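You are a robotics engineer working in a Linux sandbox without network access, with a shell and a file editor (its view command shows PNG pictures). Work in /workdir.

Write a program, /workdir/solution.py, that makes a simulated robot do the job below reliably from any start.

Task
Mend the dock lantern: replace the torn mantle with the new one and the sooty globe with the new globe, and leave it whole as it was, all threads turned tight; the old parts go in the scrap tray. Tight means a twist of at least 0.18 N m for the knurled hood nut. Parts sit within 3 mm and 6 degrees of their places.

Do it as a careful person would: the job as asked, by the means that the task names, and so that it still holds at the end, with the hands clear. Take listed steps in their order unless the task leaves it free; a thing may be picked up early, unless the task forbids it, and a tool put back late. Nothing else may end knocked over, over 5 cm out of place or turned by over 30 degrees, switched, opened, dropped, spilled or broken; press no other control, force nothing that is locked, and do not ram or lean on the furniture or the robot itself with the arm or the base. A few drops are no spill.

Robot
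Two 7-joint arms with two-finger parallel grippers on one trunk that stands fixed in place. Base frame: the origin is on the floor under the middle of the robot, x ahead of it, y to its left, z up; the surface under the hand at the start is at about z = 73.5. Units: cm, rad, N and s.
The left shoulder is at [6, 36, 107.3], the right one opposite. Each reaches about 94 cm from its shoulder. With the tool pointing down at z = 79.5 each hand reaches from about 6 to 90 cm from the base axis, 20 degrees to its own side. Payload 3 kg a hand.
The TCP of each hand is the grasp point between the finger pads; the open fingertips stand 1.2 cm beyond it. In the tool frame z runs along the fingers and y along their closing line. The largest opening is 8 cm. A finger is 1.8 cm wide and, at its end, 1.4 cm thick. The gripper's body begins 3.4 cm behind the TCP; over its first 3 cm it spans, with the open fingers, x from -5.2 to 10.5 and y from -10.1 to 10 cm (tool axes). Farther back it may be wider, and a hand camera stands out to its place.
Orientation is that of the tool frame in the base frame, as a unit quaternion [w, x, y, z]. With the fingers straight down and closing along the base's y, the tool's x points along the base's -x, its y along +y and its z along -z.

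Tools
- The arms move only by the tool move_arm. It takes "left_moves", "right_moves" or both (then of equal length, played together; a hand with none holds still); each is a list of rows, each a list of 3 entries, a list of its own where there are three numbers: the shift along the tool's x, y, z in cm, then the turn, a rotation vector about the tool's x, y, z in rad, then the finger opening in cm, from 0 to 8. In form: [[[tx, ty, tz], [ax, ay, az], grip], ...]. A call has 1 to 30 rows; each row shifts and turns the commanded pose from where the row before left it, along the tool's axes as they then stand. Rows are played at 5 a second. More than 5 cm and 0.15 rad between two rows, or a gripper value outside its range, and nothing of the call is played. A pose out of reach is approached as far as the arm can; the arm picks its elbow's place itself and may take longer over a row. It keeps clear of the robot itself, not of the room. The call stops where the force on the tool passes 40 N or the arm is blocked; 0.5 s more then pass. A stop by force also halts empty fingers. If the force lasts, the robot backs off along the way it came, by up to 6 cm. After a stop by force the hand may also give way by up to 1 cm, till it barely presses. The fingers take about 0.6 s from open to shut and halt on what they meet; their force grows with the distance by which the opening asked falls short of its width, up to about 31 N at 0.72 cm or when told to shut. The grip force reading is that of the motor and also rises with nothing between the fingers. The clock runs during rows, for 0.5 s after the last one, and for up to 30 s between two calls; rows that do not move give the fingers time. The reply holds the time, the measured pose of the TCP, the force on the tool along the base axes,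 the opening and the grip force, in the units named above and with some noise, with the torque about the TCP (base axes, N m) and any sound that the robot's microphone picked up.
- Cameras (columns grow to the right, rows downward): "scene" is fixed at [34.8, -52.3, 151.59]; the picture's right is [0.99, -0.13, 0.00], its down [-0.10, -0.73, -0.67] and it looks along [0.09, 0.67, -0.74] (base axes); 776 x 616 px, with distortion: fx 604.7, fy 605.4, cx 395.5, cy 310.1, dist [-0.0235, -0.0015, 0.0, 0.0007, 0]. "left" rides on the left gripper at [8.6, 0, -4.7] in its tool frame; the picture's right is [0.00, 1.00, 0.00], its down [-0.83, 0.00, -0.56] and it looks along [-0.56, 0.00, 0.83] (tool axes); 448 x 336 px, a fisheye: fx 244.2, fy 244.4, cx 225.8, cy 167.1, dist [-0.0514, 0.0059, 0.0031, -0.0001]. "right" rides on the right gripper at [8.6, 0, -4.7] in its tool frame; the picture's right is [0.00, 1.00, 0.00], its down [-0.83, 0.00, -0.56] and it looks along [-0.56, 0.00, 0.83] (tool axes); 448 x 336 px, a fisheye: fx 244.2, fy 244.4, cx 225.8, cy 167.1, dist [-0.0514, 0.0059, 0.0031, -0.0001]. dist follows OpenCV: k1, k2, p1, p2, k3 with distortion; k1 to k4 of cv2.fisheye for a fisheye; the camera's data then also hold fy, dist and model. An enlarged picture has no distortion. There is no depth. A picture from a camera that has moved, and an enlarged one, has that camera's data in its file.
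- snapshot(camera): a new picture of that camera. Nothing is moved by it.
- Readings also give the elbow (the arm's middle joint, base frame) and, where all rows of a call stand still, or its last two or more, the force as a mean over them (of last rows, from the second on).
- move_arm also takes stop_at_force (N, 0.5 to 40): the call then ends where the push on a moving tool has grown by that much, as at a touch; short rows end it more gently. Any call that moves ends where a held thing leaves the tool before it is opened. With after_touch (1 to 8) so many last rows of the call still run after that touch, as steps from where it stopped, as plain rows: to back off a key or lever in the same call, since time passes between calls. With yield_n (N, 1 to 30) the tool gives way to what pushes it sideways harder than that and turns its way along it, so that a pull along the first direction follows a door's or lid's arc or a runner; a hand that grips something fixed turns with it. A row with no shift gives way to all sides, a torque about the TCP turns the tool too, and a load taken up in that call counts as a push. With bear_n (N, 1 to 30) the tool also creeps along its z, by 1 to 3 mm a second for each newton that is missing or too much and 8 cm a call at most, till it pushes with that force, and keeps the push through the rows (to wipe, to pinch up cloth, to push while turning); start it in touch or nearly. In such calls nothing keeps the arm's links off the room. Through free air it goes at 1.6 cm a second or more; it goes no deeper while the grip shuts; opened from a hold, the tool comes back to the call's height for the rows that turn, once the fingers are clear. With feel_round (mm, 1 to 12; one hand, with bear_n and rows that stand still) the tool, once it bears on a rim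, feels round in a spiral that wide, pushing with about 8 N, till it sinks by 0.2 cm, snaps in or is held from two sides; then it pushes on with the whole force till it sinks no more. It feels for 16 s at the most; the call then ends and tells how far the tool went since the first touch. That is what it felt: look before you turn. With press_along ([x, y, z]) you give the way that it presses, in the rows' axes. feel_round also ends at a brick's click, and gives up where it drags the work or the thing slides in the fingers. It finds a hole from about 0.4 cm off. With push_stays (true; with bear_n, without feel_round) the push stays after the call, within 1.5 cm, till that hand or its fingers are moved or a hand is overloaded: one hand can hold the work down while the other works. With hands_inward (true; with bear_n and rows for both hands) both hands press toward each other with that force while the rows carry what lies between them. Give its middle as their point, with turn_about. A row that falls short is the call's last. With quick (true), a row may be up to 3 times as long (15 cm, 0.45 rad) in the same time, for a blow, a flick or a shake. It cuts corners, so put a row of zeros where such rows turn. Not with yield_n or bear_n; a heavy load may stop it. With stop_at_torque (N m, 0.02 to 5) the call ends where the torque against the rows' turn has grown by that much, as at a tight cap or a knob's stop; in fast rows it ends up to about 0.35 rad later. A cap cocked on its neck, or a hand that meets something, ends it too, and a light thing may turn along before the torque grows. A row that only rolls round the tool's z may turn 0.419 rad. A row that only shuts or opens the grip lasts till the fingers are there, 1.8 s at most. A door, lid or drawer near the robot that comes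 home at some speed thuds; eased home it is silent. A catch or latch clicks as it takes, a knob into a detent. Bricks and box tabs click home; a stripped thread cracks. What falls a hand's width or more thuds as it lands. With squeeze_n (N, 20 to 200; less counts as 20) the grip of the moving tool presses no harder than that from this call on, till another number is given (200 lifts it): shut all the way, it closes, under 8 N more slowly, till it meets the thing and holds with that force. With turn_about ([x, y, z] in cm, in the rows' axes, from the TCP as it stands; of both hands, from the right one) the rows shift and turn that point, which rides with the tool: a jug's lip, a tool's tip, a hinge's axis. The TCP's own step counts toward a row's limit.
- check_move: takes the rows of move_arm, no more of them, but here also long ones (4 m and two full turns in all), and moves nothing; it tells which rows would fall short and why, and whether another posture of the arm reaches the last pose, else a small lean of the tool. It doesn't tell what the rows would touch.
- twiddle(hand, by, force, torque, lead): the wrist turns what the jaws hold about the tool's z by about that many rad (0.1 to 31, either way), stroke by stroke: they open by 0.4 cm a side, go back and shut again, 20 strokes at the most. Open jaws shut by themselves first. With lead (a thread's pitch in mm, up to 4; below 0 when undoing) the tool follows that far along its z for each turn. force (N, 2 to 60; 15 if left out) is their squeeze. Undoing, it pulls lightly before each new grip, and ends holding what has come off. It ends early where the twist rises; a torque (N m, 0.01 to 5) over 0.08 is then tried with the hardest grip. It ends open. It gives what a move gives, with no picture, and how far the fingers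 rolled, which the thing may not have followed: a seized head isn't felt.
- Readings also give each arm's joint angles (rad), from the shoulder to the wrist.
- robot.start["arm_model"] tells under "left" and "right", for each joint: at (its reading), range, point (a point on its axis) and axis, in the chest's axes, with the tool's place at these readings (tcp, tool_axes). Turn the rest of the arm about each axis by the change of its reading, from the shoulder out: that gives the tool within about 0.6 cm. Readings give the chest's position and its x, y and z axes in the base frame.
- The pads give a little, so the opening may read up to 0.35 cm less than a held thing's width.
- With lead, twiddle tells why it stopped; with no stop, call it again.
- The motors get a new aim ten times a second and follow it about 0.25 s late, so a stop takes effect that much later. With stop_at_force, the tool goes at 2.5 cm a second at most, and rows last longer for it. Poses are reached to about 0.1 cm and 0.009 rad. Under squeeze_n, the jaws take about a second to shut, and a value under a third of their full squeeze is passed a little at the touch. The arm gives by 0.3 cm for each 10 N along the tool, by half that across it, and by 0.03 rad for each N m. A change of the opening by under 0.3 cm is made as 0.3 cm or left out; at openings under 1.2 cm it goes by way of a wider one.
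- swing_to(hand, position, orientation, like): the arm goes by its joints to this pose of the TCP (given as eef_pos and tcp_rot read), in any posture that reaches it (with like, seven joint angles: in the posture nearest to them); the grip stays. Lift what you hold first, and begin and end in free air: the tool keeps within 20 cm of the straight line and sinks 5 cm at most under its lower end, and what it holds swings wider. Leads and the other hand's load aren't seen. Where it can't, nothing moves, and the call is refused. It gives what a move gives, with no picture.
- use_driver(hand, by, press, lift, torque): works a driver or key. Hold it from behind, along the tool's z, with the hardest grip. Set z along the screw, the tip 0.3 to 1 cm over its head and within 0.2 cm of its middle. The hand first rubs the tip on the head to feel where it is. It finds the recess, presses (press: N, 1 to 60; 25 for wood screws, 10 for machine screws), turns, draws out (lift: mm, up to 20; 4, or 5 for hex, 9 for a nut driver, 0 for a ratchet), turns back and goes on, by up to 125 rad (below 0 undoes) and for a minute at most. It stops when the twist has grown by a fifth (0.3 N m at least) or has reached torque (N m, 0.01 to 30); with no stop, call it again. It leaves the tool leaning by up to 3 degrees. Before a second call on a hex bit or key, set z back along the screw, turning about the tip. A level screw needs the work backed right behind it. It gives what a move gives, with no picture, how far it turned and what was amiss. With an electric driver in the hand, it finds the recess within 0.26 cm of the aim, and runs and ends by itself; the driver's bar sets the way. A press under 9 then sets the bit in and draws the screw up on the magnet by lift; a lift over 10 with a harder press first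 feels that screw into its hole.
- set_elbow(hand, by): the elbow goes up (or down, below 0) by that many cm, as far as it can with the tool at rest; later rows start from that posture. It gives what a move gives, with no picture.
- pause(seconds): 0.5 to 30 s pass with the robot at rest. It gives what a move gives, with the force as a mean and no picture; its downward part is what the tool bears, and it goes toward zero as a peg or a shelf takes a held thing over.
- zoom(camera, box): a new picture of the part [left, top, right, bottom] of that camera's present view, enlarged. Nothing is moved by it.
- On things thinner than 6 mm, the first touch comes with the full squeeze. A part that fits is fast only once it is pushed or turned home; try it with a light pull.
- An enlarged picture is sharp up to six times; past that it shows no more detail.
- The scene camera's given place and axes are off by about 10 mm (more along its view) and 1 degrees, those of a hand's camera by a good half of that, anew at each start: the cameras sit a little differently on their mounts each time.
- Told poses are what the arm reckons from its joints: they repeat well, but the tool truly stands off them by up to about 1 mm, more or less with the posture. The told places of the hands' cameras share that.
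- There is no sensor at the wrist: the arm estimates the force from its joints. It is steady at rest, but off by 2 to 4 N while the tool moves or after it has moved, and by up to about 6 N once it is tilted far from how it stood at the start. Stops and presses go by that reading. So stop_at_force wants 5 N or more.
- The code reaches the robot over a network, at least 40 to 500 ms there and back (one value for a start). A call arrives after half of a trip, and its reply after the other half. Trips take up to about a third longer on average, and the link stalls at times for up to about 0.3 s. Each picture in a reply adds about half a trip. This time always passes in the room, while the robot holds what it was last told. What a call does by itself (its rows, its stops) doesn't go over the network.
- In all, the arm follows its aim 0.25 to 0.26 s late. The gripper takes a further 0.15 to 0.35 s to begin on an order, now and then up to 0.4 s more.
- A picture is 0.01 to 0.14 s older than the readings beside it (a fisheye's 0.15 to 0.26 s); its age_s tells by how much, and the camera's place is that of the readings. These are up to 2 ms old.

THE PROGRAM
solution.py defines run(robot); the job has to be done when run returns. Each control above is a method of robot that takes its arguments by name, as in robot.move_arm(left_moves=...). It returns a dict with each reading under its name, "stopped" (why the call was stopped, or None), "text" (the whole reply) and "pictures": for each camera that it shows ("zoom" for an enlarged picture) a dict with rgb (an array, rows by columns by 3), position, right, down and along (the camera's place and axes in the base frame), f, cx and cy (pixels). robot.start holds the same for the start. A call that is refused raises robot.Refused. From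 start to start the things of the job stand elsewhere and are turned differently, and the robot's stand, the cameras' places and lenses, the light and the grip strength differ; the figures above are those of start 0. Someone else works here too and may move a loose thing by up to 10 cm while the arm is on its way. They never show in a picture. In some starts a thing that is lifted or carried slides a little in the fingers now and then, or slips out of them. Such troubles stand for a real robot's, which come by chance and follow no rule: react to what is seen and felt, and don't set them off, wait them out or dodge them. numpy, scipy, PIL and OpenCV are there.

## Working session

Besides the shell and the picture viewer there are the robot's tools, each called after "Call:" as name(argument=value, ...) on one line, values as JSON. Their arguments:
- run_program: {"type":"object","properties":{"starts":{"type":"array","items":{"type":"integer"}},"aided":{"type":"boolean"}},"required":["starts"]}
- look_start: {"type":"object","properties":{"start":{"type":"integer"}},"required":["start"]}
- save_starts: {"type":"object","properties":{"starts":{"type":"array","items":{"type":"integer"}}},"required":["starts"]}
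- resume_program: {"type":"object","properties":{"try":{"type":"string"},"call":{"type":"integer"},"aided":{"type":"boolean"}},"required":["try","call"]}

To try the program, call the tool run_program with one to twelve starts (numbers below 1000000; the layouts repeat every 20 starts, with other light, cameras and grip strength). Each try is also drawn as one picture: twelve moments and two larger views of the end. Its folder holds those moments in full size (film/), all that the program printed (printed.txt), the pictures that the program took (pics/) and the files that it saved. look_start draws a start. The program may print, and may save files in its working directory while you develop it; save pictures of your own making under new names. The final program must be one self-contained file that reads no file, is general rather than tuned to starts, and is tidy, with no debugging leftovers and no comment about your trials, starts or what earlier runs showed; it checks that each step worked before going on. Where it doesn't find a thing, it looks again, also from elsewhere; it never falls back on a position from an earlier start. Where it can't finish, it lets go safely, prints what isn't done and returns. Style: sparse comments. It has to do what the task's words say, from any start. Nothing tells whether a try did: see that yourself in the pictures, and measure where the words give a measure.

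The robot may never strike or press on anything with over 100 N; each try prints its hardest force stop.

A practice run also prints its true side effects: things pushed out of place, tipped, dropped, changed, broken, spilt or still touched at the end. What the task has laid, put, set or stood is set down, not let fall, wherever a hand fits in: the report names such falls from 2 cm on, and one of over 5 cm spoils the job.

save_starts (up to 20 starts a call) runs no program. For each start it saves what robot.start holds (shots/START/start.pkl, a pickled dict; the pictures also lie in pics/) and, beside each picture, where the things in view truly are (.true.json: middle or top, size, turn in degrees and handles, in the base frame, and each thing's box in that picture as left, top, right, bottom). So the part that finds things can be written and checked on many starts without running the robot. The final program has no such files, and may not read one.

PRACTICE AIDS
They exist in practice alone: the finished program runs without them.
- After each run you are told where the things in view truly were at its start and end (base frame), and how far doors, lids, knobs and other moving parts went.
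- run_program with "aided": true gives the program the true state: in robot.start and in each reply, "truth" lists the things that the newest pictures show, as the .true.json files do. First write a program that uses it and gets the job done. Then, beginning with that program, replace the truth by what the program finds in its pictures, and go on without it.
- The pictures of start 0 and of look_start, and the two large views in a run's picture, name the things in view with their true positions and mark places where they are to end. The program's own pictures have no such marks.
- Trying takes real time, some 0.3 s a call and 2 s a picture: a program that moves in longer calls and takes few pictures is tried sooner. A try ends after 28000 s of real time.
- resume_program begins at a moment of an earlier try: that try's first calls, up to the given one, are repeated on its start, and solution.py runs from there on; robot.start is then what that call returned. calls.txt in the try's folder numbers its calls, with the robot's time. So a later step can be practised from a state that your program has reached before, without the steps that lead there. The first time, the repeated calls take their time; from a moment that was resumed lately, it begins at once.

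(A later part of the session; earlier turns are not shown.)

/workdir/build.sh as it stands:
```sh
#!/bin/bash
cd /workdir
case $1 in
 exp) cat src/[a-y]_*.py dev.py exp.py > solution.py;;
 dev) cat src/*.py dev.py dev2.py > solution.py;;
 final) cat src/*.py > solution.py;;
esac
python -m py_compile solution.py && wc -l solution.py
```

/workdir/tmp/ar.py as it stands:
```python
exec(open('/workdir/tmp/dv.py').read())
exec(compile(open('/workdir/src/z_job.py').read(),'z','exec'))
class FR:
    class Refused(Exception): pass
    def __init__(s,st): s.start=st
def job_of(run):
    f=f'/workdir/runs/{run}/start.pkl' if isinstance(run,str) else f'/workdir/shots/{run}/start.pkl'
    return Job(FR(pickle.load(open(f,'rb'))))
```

```bash
cd /workdir && cat src/c_arm.py src/y_things.py
```

```text
# ---- moving ----

class Trouble(Exception):
    """A step did not work out."""


class Lost(Trouble):
    """A part is out of sight or out of reach."""


# Spheres that cover the hand: tool x, y, z and radius.
HAND = np.array([(0, y, z, r) for y in np.linspace(-8.4, 8.4, 9) for z, r in ((-5.3, 2.2), (-8.5, 3.0))]
                + [(-3.8, 0, -5.9, 1.9), (-3.8, 0, -7.8, 1.9), (9.6, 0, -6.7, 2.1), (7, 0, -8, 1.2), (4.5, 0, -9, 1.2),
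                   (0, 0, -14, 5.2), (0, 6.5, -14, 3.2), (0, -6.5, -14, 3.2), (0, 0, -20, 6.0), (0, 0, -26, 6.5)])
STILL = [0.0, 0.0, 0.0]


class Arm:
    def __init__(self, robot, side, state):
        self.robot, self.side, self.state = robot, side, state
        self.sign = 1 if side == "left" else -1
        model = robot.start["arm_model"][side]
        chest = pose(state["chest position"], np.array(state["chest axes"]).T)
        self.zero, self.limits = np.array(model["at"]), np.array(model["range"]).T
        self.pivots, self.axes = apply(chest, model["point"]), unit(np.array(model["axis"]) @ chest[:3, :3].T)
        self.home = chest @ pose(model["tcp"], spin(rotvec(np.array(model["tool_axes"]).T)))
        camera = robot.start["pictures"][side]
        self.told_mount = inverse(self.home) @ pose(camera["position"], self.camera_axes(camera))
        self.mount = self.told_mount
        self.grip, self.load = 8.0, np.zeros((0, 3))
        self.missed = []  # tool poses at which something went wrong

    @staticmethod
    def camera_axes(picture):
        return spin(rotvec(np.c_[picture["right"], picture["down"], picture["along"]]))

    @property
    def tool(self):
        w, x, y, z = self.state[self.side + "_tcp_rot"]
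        return pose(self.state[self.side + "_eef_pos"], Rotation.from_quat([x, y, z, w]).as_matrix())

    @property
    def joints(self):
        return np.array(self.state[self.side + "_joint angles"])

    @property
    def width(self):
        return self.state[self.side + "_width"]

    def bearing(self, point):
        """The direction of a point from the shoulder, in degrees."""
        return np.degrees(np.arctan2(*(point - self.pivots[0])[1::-1]))

    def call(self, control, **arguments):
        reply = getattr(self.robot, control)(**arguments)
        self.state.update(reply)
        return reply

    # kinematics, for many postures at once

    def forward(self, q):
        R, t = np.tile(np.eye(3), (len(q), 1, 1)), np.zeros((len(q), 3))
        pivots, axes = np.empty((2, len(q), 7, 3))
        for i in range(7):
            pivots[:, i], axes[:, i] = R @ self.pivots[i] + t, R @ self.axes[i]
            R = R @ spin(np.outer(q[:, i] - self.zero[i], self.axes[i]))
            t = pivots[:, i] - R @ self.pivots[i]
        return R @ self.home[:3, 3] + t, R @ self.home[:3, :3], pivots, axes

    def solve(self, targets, q, rounds=40):
        """Joint angles for tool poses, and the room to the joints' limits (below 0 where out of reach)."""
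        low, high = self.limits
        for i in range(rounds):
            place, R, pivots, axes = self.forward(q)
            error = np.c_[(targets[:, :3, 3] - place) / 40, rotvec(targets[:, :3, :3] @ R.swapaxes(1, 2))]
            J = np.concatenate([np.cross(axes, place[:, None] - pivots) / 40, axes], 2).swapaxes(1, 2)
            undo = J.swapaxes(1, 2) @ np.linalg.inv(J @ J.swapaxes(1, 2) + 1e-3 * np.eye(6))
            ease = np.maximum(0, 0.3 - (q - low)) - np.maximum(0, 0.3 - (high - q))
            ease[:, 2] -= 0.15 * q[:, 2]
            ease = ease[..., None] * (i < 0.6 * rounds)
            step = (undo @ (error[..., None] - J @ ease) + ease)[..., 0]
            q = np.clip(q + step / np.maximum(1, np.abs(step).max(1, keepdims=True) / 0.4), low, high)
        room = np.minimum(q - low, high - q).min(1)
        return q, np.where(norm(error, axis=1) < 5e-3, room, -1.0)

    def postures(self, targets):
        """The best of three wrist rolls for each tool pose."""
        bearing = np.arctan2(*(targets[:, 1::-1, 3] - self.pivots[0, 1::-1]).T) * self.axes[0, 2]
        seeds = np.array([[b, 0, 0, 2, 0, 1.2, roll] for b in bearing for roll in (-3, -0.8, 1.5)])
        q, room = self.solve(np.repeat(targets, 3, 0), seeds)
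        best = room.reshape(-1, 3).argmax(1) + 3 * np.arange(len(targets))
        return q[best], room[best]

    def clearance(self, targets, q, cloud, grip, load=(), landing=False):
        """The least gap from hand, forearm and load to the points in `cloud` and to the table, which fingers and
        load may touch when `landing`."""
        fingers = [(0, s * (grip / 2 + y), z, r) for s in (1, -1)
                   for y, z, r in ((0.7, 0.5, 0.9), (0.8, -0.6, 1.0), (1.7, -2.4, 1.2))]
        loose = np.vstack([fingers, np.pad(np.reshape(load, (-1, 3)), ((0, 0), (0, 1)))])
        spheres = np.vstack([loose, HAND])
        centres = spheres[:, :3] @ targets[:, :3, :3].swapaxes(1, 2) + targets[:, None, :3, 3]
        _, _, pivots, axes = self.forward(q)
        share = np.linspace(0, 1, 6)[:, None]
        forearm = pivots[:, 4, None] * (1 - share) + pivots[:, 3, None] * share
        bulge = forearm[:, :3] - 6 * self.sign * axes[:, 5, None]
        centres = np.concatenate([centres, forearm, bulge], 1)
        radii = np.r_[spheres[:, 3], [7.3] * 9]
        over_table = (centres[..., 2] - radii)[:, len(loose) * landing:].min(1) - TABLE + 0.5
        return np.minimum((cloud.query(centres, distance_upper_bound=14)[0] - radii).min(1), over_table)

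    # motion

    def play(self, rows, **options):
        for i in range(0, len(rows), 30):
            reply = self.call("move_arm", **{self.side + "_moves": rows[i:i + 30]}, **options)
            if reply["stopped"]:
                break
        return reply

    def still(self, count=1):
        return [[STILL, STILL, float(self.grip)]] * count

    def set_grip(self, opening, **options):
        self.grip = opening
        self.play(self.still(), **options)
        return self.width

    def follow(self, path, **options):
        """Plays a list of tool poses and lets the arm come to rest; tells whether it was stopped."""
        path = self.between(self.tool, path[0], 4.5) + path[1:]
        steps = [inverse(a) @ b for a, b in zip([self.tool] + path, path)]
        rows = [[s[:3, 3].tolist(), rotvec(s[:3, :3]).tolist(), float(self.grip)] for s in steps]
        return bool(self.play(rows + self.still(1), **options)["stopped"])

    @staticmethod
    def between(start, end, step):
        shift, turn = end[:3, 3] - start[:3, 3], rotvec(end[:3, :3] @ start[:3, :3].T)
        count = int(max(norm(shift) / step, norm(turn) / 0.14)) + 1
        return [pose(start[:3, 3] + shift * s, spin(turn * s) @ start[:3, :3]) for s in np.arange(1, count + 1) / count]

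    def line(self, target, step=3.5, **options):
        return self.follow(self.between(self.tool, target, step), **options)

    def go(self, target, step=3.5):
        if self.line(target, step):
            raise Trouble(f"the {self.side} arm was stopped: {self.state['stopped']}")

    def settle(self, target, within=0.03):
        for _ in range(4):
            now = self.tool
            shift, turn = target[:3, 3] - now[:3, 3], rotvec(target[:3, :3] @ now[:3, :3].T)
            if norm(shift) < within and norm(turn) < 0.006:
                break
            self.go(pose(now[:3, 3] + 0.85 * shift, spin(0.85 * turn) @ now[:3, :3]))

    @staticmethod
    def sweeps(start, end):
        """Paths between two poses, with the wrist rolled the short and the long way round."""
        leans = [rotvec(along(-T[:3, 2])) for T in (start, end)]
        rolls = [spin(lean).T @ T[:3, :3] for lean, T in zip(leans, (start, end))]
        short = rotvec(rolls[1] @ rolls[0].T)[2]
        shift, sway = end[:3, 3] - start[:3, 3], leans[1] - leans[0]
        for roll in (short, short - np.copysign(2 * np.pi, short)):
            count = int(max(norm(shift) / 3.5, (norm(sway) + abs(roll)) / 0.14)) + 1
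            yield [pose(start[:3, 3] + shift * s, spin(leans[0] + sway * s) @ spin(roll * s * UP) @ rolls[0])
                   for s in np.arange(1, count + 1) / count]

    def track(self, path, q):
        """The postures along a path from posture q, or None where it would run into a joint's limit."""
        postures = [q]
        for T in path:
            q, room = self.solve(T[None], postures[-1][None], 6)
            if room[0] < 0.03:
                return None
            postures.append(q[0])
        return np.array(postures[1:])

    def cross(self, target, cloud):
        """Goes up as far as needed and across, to a pose or over it; tells whether it got there."""
        start = self.tool
        for height in [TABLE, *np.arange(min(start[2, 3], target[2, 3]) + 3, TABLE + 46, 3)]:
            a, b = (raised(T, max(0, height - T[2, 3])) for T in (start, target))
            for path in self.sweeps(a, b):
                q = self.track(path, self.joints)
                if q is None or self.track([(b + target) / 2, target], q[-1]) is None:
                    continue
                gaps = self.clearance(np.array(path), q, cloud, self.grip, self.load)
                if gaps.min() > min(2.5, max(gaps[-1] - 0.2, 1.0)):
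                    if a[2, 3] > start[2, 3] + 0.1:
                        self.go(a)
                    if self.follow(path):
                        raise Trouble(f"the {self.side} arm was stopped: {self.state['stopped']}")
                    off = inverse(self.tool) @ b
                    return norm(off[:3, 3]) < 1 and norm(rotvec(off[:3, :3])) < 0.08
                break
        return False

    def hub(self, T):
        """An upright pose high over T, at an easy distance from the shoulder."""
        shoulder, level = self.pivots[0], along(-T[:3, 2]).T @ T[:3, :3]
        out = (T[:3, 3] - shoulder) * [1, 1, 0]
        place = shoulder + unit(out) * np.clip(norm(out), 52, 58)
        return pose([*place[:2], TABLE + 44], level)

    def swing(self, target):
        """Changes, high up, to the posture from which a pose is best reached."""
        q, hub = self.postures(target[None])[0], self.hub(target)
        for T in next(self.sweeps(target, hub)):
            q = self.solve(T[None], q, 6)[0]
        self.go(raised(self.tool, max(0, TABLE + 33 - self.tool[2, 3])))
        self.go(self.hub(self.tool))
        x, y, z, w = Rotation.from_matrix(hub[:3, :3]).as_quat().tolist()
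        try:
            self.call("swing_to", hand=self.side, position=hub[:3, 3].tolist(), orientation=[w, x, y, z],
                      like=q[0].tolist())
        except self.robot.Refused as refusal:
            raise Trouble(f"the {self.side} arm can't swing round: {refusal}")

    def raise_elbow(self):
        """The elbow sinks over many moves, and would bring the forearm down on the work."""
        shoulder, elbow, wrist = self.forward(self.joints[None])[2][0, 1::2]
        axis = unit(wrist - shoulder)
        out = elbow - shoulder - axis * ((elbow - shoulder) @ axis)
        sunk = norm(out) * norm(axis[:2]) - out[2]
        if sunk > 2:
            self.call("set_elbow", hand=self.side, by=float(sunk))

    def travel(self, target, cloud):
        """Goes to a pose in free air, keeping clear of the points in `cloud`."""
        there = self.cross(target, cloud)
        if not there:
            self.missed.append(target)
        shoulder_flipped = abs(self.joints[2]) > 1.7
        if not there or (shoulder_flipped and not len(self.load)):
            self.swing(target)
            if not self.cross(target, cloud):
                raise Trouble(f"the {self.side} arm found no way")
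        self.raise_elbow()
        if self.tool[2, 3] > target[2, 3] + 0.3:
            self.go(target)

    def look(self, point=None, size=None):
        """A picture: the whole view, or enlarged to `size` cm across at a point."""
        if point is None:
            picture = self.call("snapshot", camera=self.side)["pictures"][self.side]
        else:
            whole = self.robot.start["pictures"][self.side]
            local = apply(inverse(self.tool @ self.mount), point)
            angle = np.arctan2(norm(local[:2]), local[2])
            centre = whole["f"] * angle * (1 + whole["dist"][0] * angle ** 2) * unit(local[:2]) + [whole["cx"],
                                                                                                   whole["cy"]]
            half = np.clip(whole["f"] * np.arctan(size / 2 / norm(local)), 37, 160)
            last = np.array(whole["rgb"].shape[1::-1]) - 1
            centre = np.clip(centre, 20, last - 20)
            box = np.r_[np.maximum(centre - half, 0), np.minimum(centre + half, last)]
            picture = self.call("zoom", camera=self.side, box=[int(b) for b in box])["pictures"]["zoom"]
        tool = pose(self.tool[:3, 3], self.camera_axes(picture) @ self.told_mount[:3, :3].T)
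        return View(picture, tool, self.width, self)

    def watching(self, point, distance, R):
        """The tool pose, with axes R, that has a point in the middle of the camera's view."""
        return pose(point - R @ apply(self.mount, [0, -0.1 * distance, distance]), R)


# ---- the things ----

class Thing:
    """Something on the table: its shape, a mark in pictures that helps to find it, and its pose once found."""

    def __init__(self, name, shape, mark=None):
        self.name, self.shape, self.mark = name, shape, mark
        self.pose = self.hold = None

    @property
    def middle(self):
        return apply(self.pose, self.shape.middle)

    def points(self):
        return apply(self.pose, self.shape.surface())

    def guesses(self, place):
        return [pose([*place[:2], TABLE], spin(np.radians(a) * UP))
                for a in (range(-125, -54, 5) if self.shape is LEAFLET else range(0, 180, 8))]


class Part(Thing):
    """A part that goes on the lantern's rod; while it is held, `hold` is its pose in the tool's frame.

    seat: height of its foot on the lantern; entry: how far over the seat its close fit begins; spot: where in its
    own frame the TCP takes it; leans: the hand's leans that clear the rod; widths: gripped and open; slants: the
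    tilts in which it can come to rest."""

    def __init__(self, name, shape, mark, seat, entry, spot, leans, widths, slants, squeeze=200):
        super().__init__(name, shape, mark)
        self.seat, self.entry, self.spot, self.leans = seat, entry, np.array(spot, float), leans
        self.width, self.open_width = widths
        self.slants, self.squeeze = slants, squeeze
        self.span = 2.6 * shape.radius + 3
        self.last_seen = None

    @property
    def opening(self):
        return self.open_width + 0.8 * (self.pose is not None and tilt(self.pose) > UPSET)

    def resting(self, place, floor, slant=0.0, bearing=0.0):
        R = spin(bearing * UP) @ spin([0, np.radians(slant), 0])
        return pose([*(place - R @ self.shape.middle)[:2], floor + self.shape.resting(R[:, 2])], R)

    def settled(self, T):
        """Where the part comes to rest on the table when let go at T."""
        slant = min(self.slants, key=lambda rest: abs(rest - tilt(T)))
        return self.resting(apply(T, self.shape.middle), TABLE, slant, np.arctan2(T[1, 2], T[0, 2]))

    def stances(self, hold):
        """The tilts, most upright first, from which the part settles when let go, with the hand off the table."""
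        tipping = np.degrees(np.arctan2(max(r for r, h in self.shape.outlines[0] if h == 0), self.shape.middle[2]))
        slants = sorted({min(180, rest + share * tipping) for rest in self.slants for share in (0, 0.2, 0.35, 0.5)})
        spheres = np.vstack([HAND, [(x, y, 1.2, 0.3) for x in (-0.95, 0.95) for y in (-2.8, 2.8)]])
        return [s for slant in slants for s in {slant, -slant % 360}
                if (apply(self.resting(UP, 0, s) @ inverse(hold), spheres[:, :3])[:, 2] - spheres[:, 3]).min() > -0.3]

    def grasps(self, floor):
        """Tool poses that take the part, and for each a bonus for how well it serves to stand the part up."""
        T, sides = self.pose, (1, -1) if self.spot[1] else (1,)
        if tilt(T) < UPSET:
            kinds = [(lean, -0.05 * i) for i, lean in enumerate(self.leans)]
            if T[2, 3] < floor + 4:
                kinds += [(lean, -1.5) for lean in (0, 22, 44) if abs(lean - self.leans[0]) > 10]
            options = [T @ pose(spin(np.radians(h) * UP) @ (self.spot * [1, side, 1]), aim(h, lean))
                       for lean, _ in kinds for side in sides for h in range(0, 360, 10)]
            return options, np.repeat([bonus for _, bonus in kinds], len(options) // len(kinds))
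        options, bonus, body = [], [], cKDTree(self.points())
        step = 20 if tilt(T) > 160 else 90 if self.shape.height < self.width else 180
        for turn, lean in grid(range(0, 360, step), (60, 53, 47, 35, 15, 0, -12, -20, -27)):
            R = aim(np.degrees(np.arctan2(T[1, 2], T[0, 2])) + turn, lean)
            reach = self.shape.middle[2] if turn % 180 == 90 else min(self.spot[2], self.shape.height - 0.5)
            for side in sides:
                G = pose(apply(T, reach * UP) + side * self.spot[1] * R[:, 1], R)
                G = raised(G, max(0, floor + 0.15 - apply(G, [(x, 0, 1.2) for x in (-0.95, 0.95)])[:, 2].min()))
                stances = self.stances(self.held(G))
                if stances and (body.query(apply(G, HAND[:, :3]))[0] > HAND[:, 3] - 0.2).all():
                    options.append(G)
                    bonus.append(-0.025 * min(stances[0], 360 - stances[0]))
        return options, np.array(bonus)

    def held(self, tool):
        """The part's pose in the frame of a tool that closes on it; unless the fingers have it by its ends, its y
        lies along their closing line."""
        hold = inverse(tool) @ self.pose
        axis = hold[:3, 2]
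        if abs(axis[1]) > 0.7:
            return hold
        if not self.spot[1]:
            hold[1, 3] -= apply(hold, self.spot[2] * UP)[1]
        across = unit(np.cross([0, 1, 0], axis))
        return pose(hold[:3, 3], np.c_[across, np.cross(axis, across), axis])

    def held_well(self):
        """Whether the hand leans to the part as it has to for putting it on the rod."""
        lean = np.degrees(np.arctan2(self.hold[0, 2], -self.hold[2, 2]))
        return min(self.leans) - 5 < lean < max(self.leans) + 5

    def guesses(self, place, floor=TABLE + 0.4, step=30):
        return [self.resting(place, floor, slant, np.radians(bearing)) for slant in self.slants
                for bearing in range(0, 360, 360 if slant % 180 == 0 else 60 if slant < 20 else step)]

    def recognise(self, view, guess, floor):
        """The part's pose in a close view, near a guessed one, and how well it fits."""
        def tried(guesses, keep):
            starts = search(view, self.shape, guesses, 2.2, 0.1 + 0.03 * self.shape.radius, keep)
            return [fit([view], self.shape, T, [1, 1, 0.5, 0.1, 0.1, 0], 0.25) for T in starts]

        fits = tried([guess], 1)
        T, good = best_of(fits)
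        if good < 0.8 or tilt(T) > UPSET:
            T, good = best_of(fits + tried(self.guesses(apply(guess, self.shape.middle), floor, 15), 8))
        if T is None:
            return T, good
        if 180 in self.slants and abs(tilt(T) - 90) > 70:
            flipped = tried([self.resting(apply(T, self.shape.middle), floor, 180 * (tilt(T) < 90))], 2)
            T, good = max([(T, good), *flipped], key=lambda f: evidence(view, self.shape, f[0]))
        middle, fits = apply(T, self.shape.middle), [(T, good)]
        if tilt(T) < 20:
            level = self.resting(middle, floor)
            for start, slack, favour in ((level, 0.03, 0.06), (pose(middle - self.shape.middle), 0.5, 0.03)):
                other, better = fit([view], self.shape, start, [1, 1, slack, 0, 0, 0], 0.25)
                fits.append((other, better + favour))
        elif abs(tilt(T) - 90) < 20:
            lying = min(self.slants, key=lambda slant: abs(slant - 90))
            fits += tried([self.resting(middle, floor, lying, np.arctan2(-T[1, 2], -T[0, 2]))], 1)
        return best_of(fits)


def mantle(name, mark):
    return Part(name, MANTLE, mark, 9.7, 6.0, (-0.2, 0, 5.9), (52, 47, 60), (2.1, 3.8), (0, 99), squeeze=20)


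def globe(name):
    return Part(name, GLOBE, None, 9.7, 1.1, (-0.18, 3.93, 7.5), (45, 50), (0.4, 1.7), (0, 10, 90))


def sight(view, shape, guesses, reach, mark=None, spacing=0.0, keep=6):
    """Likely poses of a shape in a wide view, with their quality, best first."""
    tolerance = 0.2 + 0.055 * shape.radius
    turns = [0, 0, 0.2] if isinstance(shape, Panels) else [0.15 * (len(guesses) > 1)] * 2 + [0]
    starts = search(view, shape, guesses, reach, tolerance, keep, mark, spacing)
    return sorted((fit([view], shape, T, [3, 3, 0.7, *turns], 1.5 * tolerance) for T in starts), key=lambda f: -f[1])
```

```bash
cd /workdir && cat src/a_geom.py src/b_see.py; cat dev.py dev2.py; cat tmp/lg.py
```

```text
"""Mends the dock lantern: new mantle and globe on, old ones in the scrap tray. Units: cm, N, rad."""
from copy import copy

import cv2
import numpy as np
from scipy.optimize import least_squares
from scipy.spatial import cKDTree
from scipy.spatial.transform import Rotation

TABLE = 73.5
TRAY_FLOOR, BOARD_TOP, ROD_TOP = 0.4, 0.9, 22.4
LEAD = 0.125 / (2 * np.pi)  # the nut's travel for each radian
THREAD = 0.8                # the nut's travel from its seat to the thread's end
TIGHT = 0.25                # N m
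PRESS, FIRM_PRESS = 12, 19  # on the nut, so that the lantern doesn't turn along
ROLL, CREEP = 0.418, 0.055  # the roll of one row: on a free nut and on a tight one
UPSET = 35                  # degrees of tilt from which a part has to be stood up
MARGIN = 15                 # how far from the things of the job a part is looked for
UP = np.array([0.0, 0.0, 1.0])
norm = np.linalg.norm


# ---- geometry: a pose is a 4 x 4 matrix ----

def unit(v):
    return np.asarray(v, float) / (norm(v, axis=-1, keepdims=True) + 1e-12)


def spin(vector):
    return Rotation.from_rotvec(vector).as_matrix()


def rotvec(R):
    return Rotation.from_matrix(R).as_rotvec()


def pose(place=(0, 0, 0), R=np.eye(3)):
    T = np.eye(4)
    T[:3, :3], T[:3, 3] = R, place
    return T


def inverse(T):
    return pose(-T[:3, :3].T @ T[:3, 3], T[:3, :3].T)


def apply(T, points):
    return np.asarray(points, float) @ T[:3, :3].T + T[:3, 3]


def shifted(T, by):
    return pose(T[:3, 3] + by, T[:3, :3])


def raised(T, by):
    return shifted(T, by * UP)


def backed(tool, back, up):
    """A tool pose moved level, away from its camera's side, and up."""
    return shifted(tool, up * UP - back * unit(tool[:3, 0] * [1, 1, 0]))


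def aim(heading, lean=0.0):
    """Tool axes with the camera toward `heading` and the fingers leaning that way (degrees)."""
    return spin(np.radians(heading) * UP) @ spin([0, np.radians(180 - lean), 0]) @ spin(np.pi * UP)


def along(axis):
    """The least rotation that takes the vertical to `axis`."""
    side = np.cross(UP, axis)
    way = unit(side) if norm(side) > 1e-9 else np.array([1.0, 0, 0])
    return spin(way * np.arctan2(norm(side), axis[2]))


def tilt(T):
    return np.degrees(np.arccos(np.clip(T[2, 2], -1, 1)))


def apart(A, B):
    """Horizontal distance between two poses."""
    return norm(A[:2, 3] - B[:2, 3])


def grid(xs, ys):
    return np.stack(np.meshgrid(xs, ys), -1).reshape(-1, 2)


# ---- shapes ----

class Turned:
    """A solid of revolution about z, from closed counter-clockwise (radius, height) outlines."""
    CELL = 0.025

    def __init__(self, *outlines, among=()):
        """`among` are the outlines of other solids on the same axis, which may hide this one."""
        self.outlines = [np.array(o, float) for o in outlines]
        corners = np.vstack(self.outlines)
        self.radius, self.height = corners.max(0)
        self.middle = UP * (corners[:, 1].min() + self.height) / 2
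        columns, rows = (np.vstack([corners, *among]).max(0) / self.CELL).astype(int) + 6
        solid = np.zeros((rows, columns), np.uint8)
        for o in [*self.outlines, *among]:
            cv2.fillPoly(solid, [np.round(o / self.CELL + [0, 1]).astype(np.int32)], 1)
        self.solid = cv2.erode(solid, np.ones((3, 3), np.uint8)) > 0

    def lifted(self, by):
        return [o + [0, by] for o in self.outlines]

    def hides(self, points, eye):
        reach = norm(np.multiply(self.solid.shape, [1, 2])) * self.CELL
        ray = points[:, None] + unit(eye - points)[:, None] * np.arange(0.1, min(reach, 16), 0.12)[:, None]
        row = np.clip(np.round(ray[..., 2] / self.CELL + 1), 0, self.solid.shape[0] - 1).astype(int)
        col = np.minimum(np.round(norm(ray[..., :2], axis=-1) / self.CELL), self.solid.shape[1] - 1).astype(int)
        return self.solid[row, col].any(1)

    def edges(self, eye, step):
        """Points and tangents of the rims and silhouettes that are seen from `eye`."""
        out, bearing = np.hypot(*eye[:2]) + 1e-6, np.arctan2(eye[1], eye[0])
        points, tangents = [], []
        for o in self.outlines:
            sides = np.roll(o, -1, 0) - o
            normals = unit(sides[:, ::-1] * [1, -1])
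            for (r, h), side, n, before in zip(o, sides, normals, np.roll(normals, 1, 0)):
                if r > 0:
                    a = np.linspace(0, 2 * np.pi, max(16, int(2 * np.pi * r / step)), endpoint=False)
                    sight = np.c_[out * np.cos(a - bearing) - r, np.full(len(a), eye[2] - h)]
                    front, back = sight @ n > 0, sight @ before > 0
                    a = a[(front | back) if n @ before < 0.8 else (front != back)]
                    points.append(np.c_[r * np.cos(a), r * np.sin(a), np.full(len(a), h)])
                    tangents.append(np.c_[-np.sin(a), np.cos(a), 0 * a])
                cosine = (r - n[1] * (eye[2] - h) / n[0]) / out if abs(n[0]) > 0.05 else 2
                if abs(cosine) < 1 and r + side[0] / 2 > 0 and n[0] > 0:
                    count = max(1, int(norm(side) / step * min(1, 0.2 + out / abs(eye[2] - h))))
                    line = [r, h] + (np.arange(count)[:, None] + 0.5) / count * side
                    for a in bearing + np.array([1, -1]) * np.arccos(cosine):
                        to3d = np.array([[np.cos(a), np.sin(a), 0], [0, 0, 1]])
                        points.append(line @ to3d)
                        tangents.append(np.tile(unit(side) @ to3d, (count, 1)))
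        points, tangents = np.vstack(points), np.vstack(tangents)
        seen = ~self.hides(points, eye)
        return points[seen], tangents[seen]

    def surface(self):
        points = []
        for o in self.outlines:
            for a, b in zip(o, np.roll(o, -1, 0)):
                for r, h in np.linspace(a, b, int(norm(b - a)) + 1, endpoint=False):
                    t = np.linspace(0, 2 * np.pi, int(8 * r) + 1, endpoint=False)
                    points.append(np.c_[r * np.cos(t), r * np.sin(t), np.full(len(t), h)])
        return np.vstack(points)

    def resting(self, axis):
        """Height of the origin over the support when the shape's z points along `axis`."""
        r, h = np.vstack(self.outlines).T
        return np.max(r * np.hypot(*axis[:2]) - h * axis[2])


class Panels:
    """A thing known by the edges of a parallelogram (a corner and two sides) and filled by `solid` ones."""

    def __init__(self, face, *solid):
        self.face, self.solid = np.array(face, float), np.array(solid or [face], float)
        self.radius = norm(self.face[1] + self.face[2]) / 2
        self.middle = self.face[0] + (self.face[1] + self.face[2]) / 2

    def edges(self, eye, step):
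        corner, a, b = self.face
        points, tangents = [], []
        for start, side in ((corner, a), (corner, b), (corner + a, b), (corner + b, a)):
            share = np.linspace(0.08, 0.92, max(4, int(norm(side) / step)))
            points.append(start + share[:, None] * side)
            tangents.append(np.tile(unit(side), (len(share), 1)))
        return np.vstack(points), np.vstack(tangents)

    def surface(self):
        return np.vstack([corner + grid(np.linspace(0, 1, int(norm(a)) + 2), np.linspace(0, 1, int(norm(b)) + 2))
                          @ [a, b] for corner, a, b in self.solid])


NUT = Turned([(0.42, 0), (0.9, 0), (0.9, 0.4), (1.36, 0.4), (1.36, 1.6), (1.2, 1.6), (1.0, 1.92), (0.6, 2.12),
              (0, 2.2), (0, 1.5), (0.42, 1.5)])
HOOD = Turned([(0.45, 4.0), (2.2, 4.0), (2.2, 1.9), (5.9, 0), (6.1, 0), (6.1, 0.3), (2.4, 2.1), (2.4, 4.0),
               (2.2, 4.2), (0.45, 4.2)])
HEAD = Turned([(0.45, 0), (1.1, 0), (1.1, 0.8), (1.6, 0.8), (1.6, 2.1), (1.55, 2.15), (0.45, 2.15)])
MANTLE = Turned([(0.7, 0), (1.1, 0), (1.1, 1.0), (1.55, 1.75), (1.65, 2.65), (1.5, 3.7), (1.1, 4.5), (1.1, 5.7),
                 (0.7, 5.7)])
GLOBE = Turned([(3.75, 0), (4.1, 0), (4.1, 8.0), (3.75, 8.0)])
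ROD = Turned([(0, 15.7), (0.4, 15.7), (0.4, 22.3), (0.3, 22.4), (0, 22.4)])
BODY = Turned([(0, 0), (5.8, 0), (5.8, 4.5), (5.2, 6), (3.6, 6.8), (3.6, 9.2), (4.7, 9.2), (4.7, 10.8), (4.38, 10.8),
               (4.38, 9.7), (0.6, 9.7), (0.6, 15.7), (0, 15.7)], *ROD.outlines)
TRAY = Panels(((-10, -7.5, 3), (20, 0, 0), (0, 15, 0)),
              *[((-10, y, 0), (20, 0, 0), (0, 0, 3)) for y in (-7.5, 7.5)],
              *[((x, -7.5, 0), (0, 15, 0), (0, 0, 3)) for x in (-10, 10)])
BOARD = Panels(*[((-10, -6, 0.9), (20, 0, 0), (0, 12, 0))] * 2,
               *[((x, 0, 0.9), (1, 0, 0), (0, 0, 2)) for x in (-6, 5)])
LEAFLET = Panels(*[((-21, -9.65, 0), (42, 0, 0), (0, 15, 26.5))] * 2, ((-21, 9.65, 0), (42, 0, 0), (0, -10, 16)))


# ---- seeing ----

# Slices of a finger with some margin: tool z, half its width, inner and outer face.
FINGER = [(1.3, 1.05, -0.15, 1.55), (-0.8, 1.05, -0.15, 1.7), (-2.5, 1.2, 0.8, 2.9), (-3.6, 1.2, 0.3, 2.9)]
MOUNT_SLACK = [0.7] * 3 + [0.015] * 3


class View:
    """A hand camera's picture, with the tool's pose and opening at the time."""

    def __init__(self, picture, tool, width, arm):
        self.picture, self.tool, self.arm = picture, tool, arm
        self.lab = cv2.cvtColor(picture["rgb"].astype(np.float32) / 255, cv2.COLOR_RGB2Lab)
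        soft = cv2.GaussianBlur(self.lab, (0, 0), 0.9)
        gx, gy = (cv2.Sobel(soft, cv2.CV_32F, *d, scale=1 / 8) for d in ((1, 0), (0, 1)))
        self.tensor = np.dstack([(gx * gx - gy * gy).sum(2), 2 * (gx * gy).sum(2), (gx * gx + gy * gy).sum(2)])
        self.usable = self.free_pixels(width)

    def camera(self):
        return self.tool @ self.arm.mount

    def pixels(self, local):
        """Where points in the camera's frame show."""
        p = self.picture
        side = np.hypot(local[..., 0], local[..., 1]) + 1e-9
        if p.get("model") == "fisheye":
            t = np.minimum(np.arctan2(side, local[..., 2]), 1.5)
            scale = t * np.polyval([*p["dist"][::-1], 1], t * t) / side
        else:
            scale = 1 / np.maximum(local[..., 2], 0.01 * side)
        return local[..., :2] * scale[..., None] * [p["f"], p.get("fy", p["f"])] + [p["cx"], p["cy"]]

    def project(self, points):
        return self.pixels(apply(inverse(self.camera()), points))

    def scale(self, point):
        """Pixels to the cm at a point."""
        ray = point - self.camera()[:3, 3]
        across = along(unit(ray))[:, :2].T
        return norm(self.project(point + 0.1 * across) - self.project(point), axis=1).mean() / 0.1

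    def free_pixels(self, width):
        """The pixels that show neither the hand nor the lens's black corners."""
        mask = np.ones(self.lab.shape[:2], np.uint8)
        to_camera = inverse(self.arm.mount)
        for sign in (1, -1):
            slices = [[(x, sign * (width / 2 + y), z) for x in (-half, half) for y in (inner, outer)]
                      for z, half, inner, outer in FINGER]
            for low, high in zip(slices, slices[1:]):
                corners = np.round(self.pixels(apply(to_camera, low + high))).astype(np.int32)
                cv2.fillConvexPoly(mask, cv2.convexHull(corners), 0)
        palm = [(x, y, z) for x, z in ((1.7, -3.3), (3.2, -8)) for y in np.linspace(-10.2, 10.2, 15)]
        palm = self.pixels(apply(to_camera, palm[:15] + palm[:14:-1]))
        cv2.fillPoly(mask, [np.round(palm).astype(np.int32)], 0)
        black = cv2.morphologyEx((self.picture["rgb"].max(2) == 0).astype(np.uint8), cv2.MORPH_OPEN, np.ones((9, 9)))
        return cv2.erode(mask & (1 - black), np.ones((5, 5), np.uint8), borderValue=0).astype(np.float32)

    def ignore(self, shape, T):
        """Leaves out the pixels that a thing covers."""
        hull = cv2.convexHull(np.round(self.project(apply(T, shape.surface()))).astype(np.int32))
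        cv2.fillConvexPoly(self.usable, hull, 0)
        cv2.polylines(self.usable, [hull], True, 0, 5)

    def marks(self, name):
        """Which pixels are red, grey or white, judged against the table's wood, or busy with edges of all ways."""
        if name == "busy":
            t = cv2.GaussianBlur(self.tensor * self.usable[..., None], (0, 0), 3)
            return (t[..., 2] - np.hypot(t[..., 0], t[..., 1]) > 1.5 + 0.1 * t[..., 2]).astype(np.float32)
        light, a, b = self.lab.transpose(2, 0, 1)
        chroma, hue = np.hypot(a, b), np.degrees(np.arctan2(b, a))
        wood = (hue > 58) & (hue < 100) & (chroma > 12)
        wood_light, wood_chroma = (np.percentile(x[wood], 60) if wood.any() else 25 for x in (light, chroma))
        grey = chroma < 0.6 * wood_chroma
        return {"red": (chroma > 30) & (hue > 10) & (hue < 48), "grey": grey,
                "white": grey & (light > 0.9 * wood_light)}[name].astype(np.float32)

    def sample(self, image, at):
        flat = np.clip(at, -9, 9999).reshape(-1, at.shape[-2], 2).astype(np.float32)
        return cv2.remap(image, flat, None, cv2.INTER_LINEAR).reshape(at.shape[:-1] + image.shape[2:])

    def directions(self, blur):
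        """The edges' doubled angle as a vector, of length near 1 on a clear edge."""
        t = cv2.GaussianBlur(self.tensor, (0, 0), blur) if blur > 0.5 else self.tensor
        return np.dstack([t[..., :2] / (t[..., 2:] + 2.5 / max(1, blur)) * self.usable[..., None], self.usable])

    def outline(self, shape, T, step=None):
        """A shape's visible edge points in its own frame, their pixels and their normals in the picture."""
        eye = apply(inverse(T), self.camera()[:3, 3])
        points, tangents = shape.edges(eye, step or shape.radius / 12)
        at = self.project(apply(T, points))
        normals = unit(self.project(apply(T, points + 0.01 * tangents)) - at)[:, ::-1] * [1, -1]
        return points, at, normals


def agreement(found, normals):
    """Mean agreement of sampled edge directions with a model's normals; unseen points count partly against it."""
    nx, ny = normals[..., 0], normals[..., 1]
    seen = found[..., 2].sum(-1)
    return (found[..., 0] * (nx * nx - ny * ny) + found[..., 1] * 2 * nx * ny).sum(-1) / np.maximum(
        seen, 0.6 * found.shape[-2] + 1e-6)


def along_edges(view, shape, T, step=None):
    """For each of a shape's edge points: its pixel, its angle, how well the picture agrees, whether it is seen."""
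    _, at, normals = view.outline(shape, T, step)
    if len(at) < 8:
        return np.zeros((1, 2)), *np.zeros((3, 1))
    found = view.sample(view.directions(0.03 * view.scale(apply(T, shape.middle))), at)
    angle = np.arctan2(normals[:, 1], normals[:, 0])
    return at, angle, found[:, 0] * np.cos(2 * angle) + found[:, 1] * np.sin(2 * angle), found[:, 2]


def quality(view, shape, T):
    """How well a shape's edges agree with the picture's."""
    _, _, each, seen = along_edges(view, shape, T)
    return each.sum() / max(seen.sum(), 0.6 * len(seen))


def weakest(view, shape, T):
    """The quality in the direction where it is worst; low for a match on a straight seam."""
    _, angle, each, seen = along_edges(view, shape, T)
    weights = np.cos(angle - np.arange(6)[:, None] * np.pi / 6) ** 8
    return np.min(weights @ each / (weights @ seen + 1e-6))


def evidence(view, shape, T):
    """The length of edge that a shape explains in the picture, less that which it should show and doesn't."""
    at, _, each, seen = along_edges(view, shape, T, 0.05)
    crowd = cKDTree(at).query_ball_point(at, 0.2 * view.scale(apply(T, shape.middle)), return_length=True)
    return np.sum((each - 0.35 * seen) / crowd)


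def matches(view, shape, T, spread):
    """Pairs a shape's edge points with edges in the picture about `spread` cm away at the most."""
    points, at, normals = view.outline(shape, T)
    if len(points) < 8:
        return None
    scale = view.scale(apply(T, shape.middle))
    sigma = max(1.0, spread * scale)
    offsets = np.linspace(-2.5, 2.5, 2 * int(min(5 * sigma, 40)) + 1) * sigma
    t = view.sample(view.tensor, at[:, None] + offsets[:, None] * normals[:, None])
    nx, ny = normals[:, :1], normals[:, 1:]
    power = np.maximum(t[..., 0] * (nx * nx - ny * ny) + t[..., 1] * 2 * nx * ny, 0)
    peak = (power >= np.roll(power, 1, 1)) & (power > np.roll(power, -1, 1))
    peak[:, [0, -1]] = False
    worth = peak * power / (power + 0.3 * t[..., 2] + 3) * np.exp(-0.5 * (offsets / sigma) ** 2)
    best, rows = np.clip(worth.argmax(1), 1, len(offsets) - 2), np.arange(len(at))
    low, top, high = (np.sqrt(power[rows, best + k]) for k in (-1, 0, 1))
    offset = offsets[best] + (offsets[1] - offsets[0]) * np.clip((high - low) / (4 * top - 2 * low - 2 * high + 1e-6),
                                                                 -0.5, 0.5)
    weight = worth[rows, best] * (view.sample(view.usable, at) > 0.99)
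    noise = max(0.5, 0.015 * scale, 0.25 * sigma)
    return points, at + offset[:, None] * normals, normals, np.sqrt(weight * 40 / len(at)) / noise


def fit(views, shape, T, slack, spread=0.3, arm=None):
    """Refines a shape's pose on the pictures' edges. `slack` is the doubt in its place (x, y, z) and in its
    turn about its own axes. With `arm`, that arm's camera mount is refined too."""
    slack = np.r_[slack, MOUNT_SLACK if arm else []] + 1e-6
    centre, first_mount = pose(shape.middle), arm.mount if arm else None

    def placed(x):
        if arm:
            arm.mount = first_mount @ pose(x[6:9], spin(x[9:]))
        return shifted(T @ centre @ pose(R=spin(x[3:6])) @ inverse(centre), x[:3])

    def misfit(x, pairs):
        at = placed(x)
        return np.concatenate([((v.project(apply(at, points)) - target) * normals).sum(1) * weight
                               for v, (points, target, normals, weight) in pairs])

    x = np.zeros(len(slack))
    for width in np.geomspace(spread, 0.04, 12):
        pairs = [(v, m) for v in views for m in [matches(v, shape, placed(x), width)] if m]
        if not pairs:
            break
        now = misfit(x, pairs)
        J = np.array([misfit(x + step, pairs) - now for step in np.eye(len(x)) * 1e-4]).T * 1e4
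        x -= np.linalg.solve(J.T @ J + np.diag(slack ** -2), J.T @ now + x / slack ** 2)
    T = placed(x)
    return T, min(quality(v, shape, T) for v in views)


def search(view, shape, guesses, reach, tolerance, keep=3, mark=None, spacing=0.0):
    """Slides each guessed pose over the level plane, up to `reach` cm; gives the best poses that lie `spacing`
    apart, best first."""
    scale = view.scale(apply(guesses[0], shape.middle))
    field = view.directions(0.6 * tolerance * scale)
    tint = cv2.blur(view.marks(mark), (int(shape.radius * scale) | 1,) * 2) if mark else view.usable * 0 + 1
    eye, found = view.camera()[:3, 3], []
    for guess in guesses:
        block = min(reach, max(2 * tolerance, 0.12 * norm(apply(guess, shape.middle) - eye)))
        count = int(np.ceil((reach - block) / (2 * block)))
        fine = np.linspace(-block, block, int(2 * block / tolerance) + 2)
        fine = np.pad(grid(fine, fine), ((0, 0), (0, 1)))
        for x, y in grid(*[np.arange(-count, count + 1) * 2 * block] * 2):
            T = shifted(guess, [x, y, 0])
            middles = view.project(apply(T, shape.middle) + fine)
            weight = np.minimum(1, 0.3 + 1.4 * view.sample(tint, middles))
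            if np.hypot(x, y) > reach + block or weight.max() < 0.5:
                continue
            points, _, normals = view.outline(shape, T, shape.radius / 5)
            if len(points) > 8:
                at = view.project(apply(T, points) + fine[:, None])
                score = weight * agreement(view.sample(field, at), normals)
                found.append((score.max(), shifted(T, fine[score.argmax()])))
    best = []
    for _, T in sorted(found, key=lambda f: -f[0]):
        if len(best) < keep and all(norm(T - other) > 1e-6 + 3 * tolerance * np.allclose(T[:3, :3], other[:3, :3])
                                    and norm((T - other)[:3] @ [*shape.middle, 1]) >= spacing for other in best):
            best.append(T)
    return best


def best_of(fits):
    return max(fits, key=lambda f: f[1], default=(None, 0.0))


def line_up(arm, views, shape, T):
    """Finds how an arm's camera sits, and the place of a shape near T, from several views of that shape."""
    seen = []
    for view in views:
        starts = search(view, shape, [T], 3, 0.3)
        found, good = best_of(fit([view], shape, start, [2, 2, 2, 0.03, 0.03, 0], 0.6) for start in starts)
        if good > 0.4:
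            seen.append((view.camera(), apply(inverse(view.camera()) @ found, shape.middle)))

    def misfit(x):
        places = [apply(camera @ pose(x[3:6], spin(x[6:])), point) - apply(T, shape.middle) - x[:3]
                  for camera, point in seen]
        return np.r_[np.ravel(places) / 0.15, x / [3, 3, 1, *MOUNT_SLACK]]

    x = least_squares(misfit, np.zeros(9), loss="soft_l1").x
    arm.mount = arm.mount @ pose(x[3:6], spin(x[6:]))
    rough, _ = fit(views, shape, shifted(T, x[:3]), [3, 3, 1, 0, 0, 0], 0.4, arm)
    return fit(views, shape, rough, [3, 3, 1, 0, 0, 0], 0.2, arm)


# ---- DEV ----
import pickle as _pk, time as _time
from PIL import Image as _Im
np.set_printoptions(precision=2, suppress=True, linewidth=200)
TRUTH = {}
_look, _call, _count = Arm.look, Arm.call, [0, 0]
def _call2(self, control, **a):
    r = _call(self, control, **a)
    _count[1] += 1
    for t in r.get('truth') or []: TRUTH[t['name']] = t
    return r
def _look2(self, point=None, size=None):
    v = _look(self, point, size)
    v.n = _count[0]; _count[0] += 1
    _pk.dump(dict(picture=v.picture, tool=v.tool, width=self.width, side=self.side, mount=self.mount, told=self.told_mount, truth=dict(TRUTH), point=point, size=size, clock=self.state['clock'], call=_count[1]), open('v%03d.pkl' % v.n, 'wb'))
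    return v
Arm.look, Arm.call = _look2, _call2

NAMES={'hood nut':'knurled hood nut','hood':'lantern hood','spares board':'lantern spares board','leaflet':'lantern leaflet','lantern':'dock lantern'}
JOB=[None]
def _err(t,T=None):
    T=t.pose if T is None else T
    tr=TRUTH.get(NAMES.get(t.name,t.name))
    if T is None: return 'None'
    m=apply(T,t.shape.middle) if isinstance(t.shape,Turned) else T[:3,3]
    s='%s tilt %.1f'%(m,tilt(T))
    if tr: s+=' ERR %s (true tilt %s)'%(m-tr['centre'],tr.get('tilt'))
    return s
_LOG=open('log.txt','w'); _print=print
def log(*a): _print('%6.1f #%d v%d'%(JOB[0].right.state['clock'],_count[1],_count[0]-1),*a,flush=True,file=_LOG)
def print(*a,**k):
    log('!!',*a); _print('%.0f'%JOB[0].right.state['clock'],*[str(x)[:200] for x in a],flush=True)
def _wrap(cls,name,after=None,before=None):
    f=getattr(cls,name); static=isinstance(cls.__dict__[name],staticmethod)
    def g(self,*a,**k):
        if cls is Job: JOB[0]=self
        b=before(self,*a,**k) if before else None
        r=f(*a,**k) if static else f(self,*a,**k)
        if after: after(self,r,b,*a,**k)
        return r
    g.__name__=name
    setattr(cls,name,g)
_fit=fit; Q=[]
def fit(*a,**k):
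    r=_fit(*a,**k); Q.append(r[1]); return r
def _q():
    s='q%.2f'%max(Q or [0]); Q.clear(); return s
def _clr(*a,**k): Q.clear()
def _hd(T): return 'hd %.0f lean %.0f'%(np.degrees(np.arctan2(T[1,0],T[0,0])),180-tilt(T))
def _st(s):
    st=dict(s.robot.start); st['pictures']={k:{a:b for a,b in p.items() if a!='rgb'} for k,p in st['pictures'].items()}
    _pk.dump(st,open('start.pkl','wb'))
_wrap(Job,'survey',lambda s,r,b:[log(t.name,_err(t)) for t in s.things[:4]],_st)
_wrap(Job,'calibrate',lambda s,r,b,a:log('calib',a.side,a.mount[:3,3]-a.told_mount[:3,3],_err(s.lantern),_q()),_clr)
_wrap(Job,'measure_lantern',lambda s,r,b,a,h=None:log('  lantern moved',s.lantern.pose[:3,3]-b[:3,3],np.array(Q[-4:]),_q()),lambda s,*a:(Q.clear(),s.lantern.pose)[1])
_wrap(Job,'measure_tray',lambda s,r,b,*a:log('  tray',_err(s.tray),_q()),_clr)
_wrap(Job,'inspect',lambda s,r,b,a,p,g:log('  inspect',p.name,'None' if r is None else _err(p,r),_q()),_clr)
_wrap(Job,'find',None,lambda s,a,p,pl:log(' find',p.name,np.array(pl)))
_wrap(Job,'close_on',lambda s,r,b,a,p:log(' closed',p.name,a.width,a.state[a.side+'_finger_force'],_hd(a.tool),a.joints))
def _ch(s,r,b,a,p):
    D=inverse(b)@p.hold
    log('  hold',p.name,'w',a.width,'d',apply(D,p.shape.middle)-p.shape.middle,np.degrees(rotvec(D[:3,:3])),_q(),_err(p,a.tool@p.hold).split('tilt',1)[1])
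_wrap(Job,'check_hold',_ch,lambda s,a,p:(Q.clear(),p.hold)[1])
_wrap(Job,'let_go',lambda s,r,b,a,p:log(' let go',p.name,_err(p),_hd(a.tool),a.joints))
_wrap(Job,'look_on_rod',lambda s,r,b,a,p,l:log(' on rod',p.name,p in s.stack,_err(p),np.array(Q),_q()),_clr)
def _tw(s,r,b,a,step,*p,**k):
    x=''
    if TRUTH and (step>0 or 0):
        a.call('snapshot',camera=a.side) if r[1] or step<0.2 else 0
        n,l=TRUTH['knurled hood nut'],TRUTH['dock lantern']; x=(n['centre'],(n['yaw']-l['yaw'])%360,l['yaw']) if r[1] or step<0.2 else ''
    log('   twist %.2f'%step,'%.2f'%r[0],r[1],a.tool[:3,3],a.state[a.side+'_contact_force'],a.state[a.side+'_torque'],a.state[a.side+'_finger_force'],x)
_wrap(Job,'twist',_tw)
def _mv(s,a,p,put,done):
    log('MOVE',p.name,put.__name__)
    step=[i for i,x in enumerate(s.steps()) if len(x)>4 and x[3] is p and x[4]==put][0]
    _pk.dump(dict(step=step,poses={t.name:(t.pose,getattr(t,'last_seen',None)) for t in s.things},stack=[p.name for p in s.stack],arms={a.side:(a.mount,a.told_mount) for a in (s.left,s.right)}),open('state%03d.pkl'%_count[1],'wb'))
_wrap(Job,'move',None,_mv)
def _cl(s,r,b,c,**k):
    for l in r['text'].split('\n'):
        if 'sound' in l or 'hear' in l or 'microphone' in l: log('   SOUND',l)
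    if c in('twiddle','swing_to') or k.get('press_along') or (r['stopped'] and not k.get('stop_at_force') and not k.get('stop_at_torque')): log('   ',c,'feel' if k.get('feel_round') else 'wriggle' if k.get('press_along') else '',s.tool[:3,3],r.get('fingers rolled',''),r['stopped'])
    elif r['stopped'] and not k.get('stop_at_torque'): log('    touch',s.tool[:3,3],r[s.side+'_contact_force'],r['stopped'][28:70])
_wrap(Arm,'call',_cl)
_wrap(Job,'work',None,lambda s,st:0)
"""summary of anomalies in run logs"""
import sys,re,glob,numpy as np
for d in sorted(sum([glob.glob('/workdir/runs/'+a+'*') for a in sys.argv[1:]],[])):
    print('==',d.split('/')[-1]); 
    for l in open(d+'/log.txt'):
        V=[np.array(x.split(),float) for x in re.findall(r'\[([-\d. e+]+)\]',l)]
        q=re.search(r'q([\d.]+)',l); q=float(q[1]) if q else 1
        e=re.search(r'ERR \[([-\d. e+]+)\]',l); e=np.array(e[1].split(),float) if e else np.zeros(3)
        show='!!' in l and 'mended' not in l or re.search('STAGED|SOUND|swing|wriggle|feel|blocked|left the',l)
        if ' hold ' in l and (np.abs(V[0]).max()>.15 or np.abs(V[1]).max()>2.5 or q<.6): show=1
        if 'lantern moved' in l and (np.abs(V[0]).max()>.2 or q<.55): show=1
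        if 'on rod' in l and ('False' in l or q<.55 or np.abs(e).max()>.25): show=1
        if 'inspect' in l and (q<.66 or np.abs(e).max()>.35): show=1
        if 'calib' in l and q<.7: show=1
        if show: print(l.rstrip()[:170])
```

```bash
cd /workdir && export OMP_NUM_THREADS=1 OPENBLAS_NUM_THREADS=1; ./build.sh dev; timeout 560 python tmp/sim.py 0 | cut -c1-200
```

```text
1582 solution.py
0/0 10s: OK
1/0 11s: OK
2/0 10s: OK
3/0 9s: OK
4/0 10s: OK
5/0 11s: OK
6/0 11s: OK
7/0 10s: OK
8/0 11s: SHORT 21.5 burner head q [-2.46 -0.48  2.86  2.44  1.12 -0.51  2.08] | SHORT 34.0 burner head q [-2.86 -0.39  2.86  0.76  2.86 -0.58 -0.45] | swing burner head | OK
9/0 9s: OK
10/0 10s: OK
11/0 9s: OK
12/0 11s: OK
13/0 9s: OK
14/0 9s: OK
15/0 11s: set new mantle at 4 | OK
16/0 9s: OK
17/0 10s: OK
18/0 10s: OK
19/0 9s: OK
```

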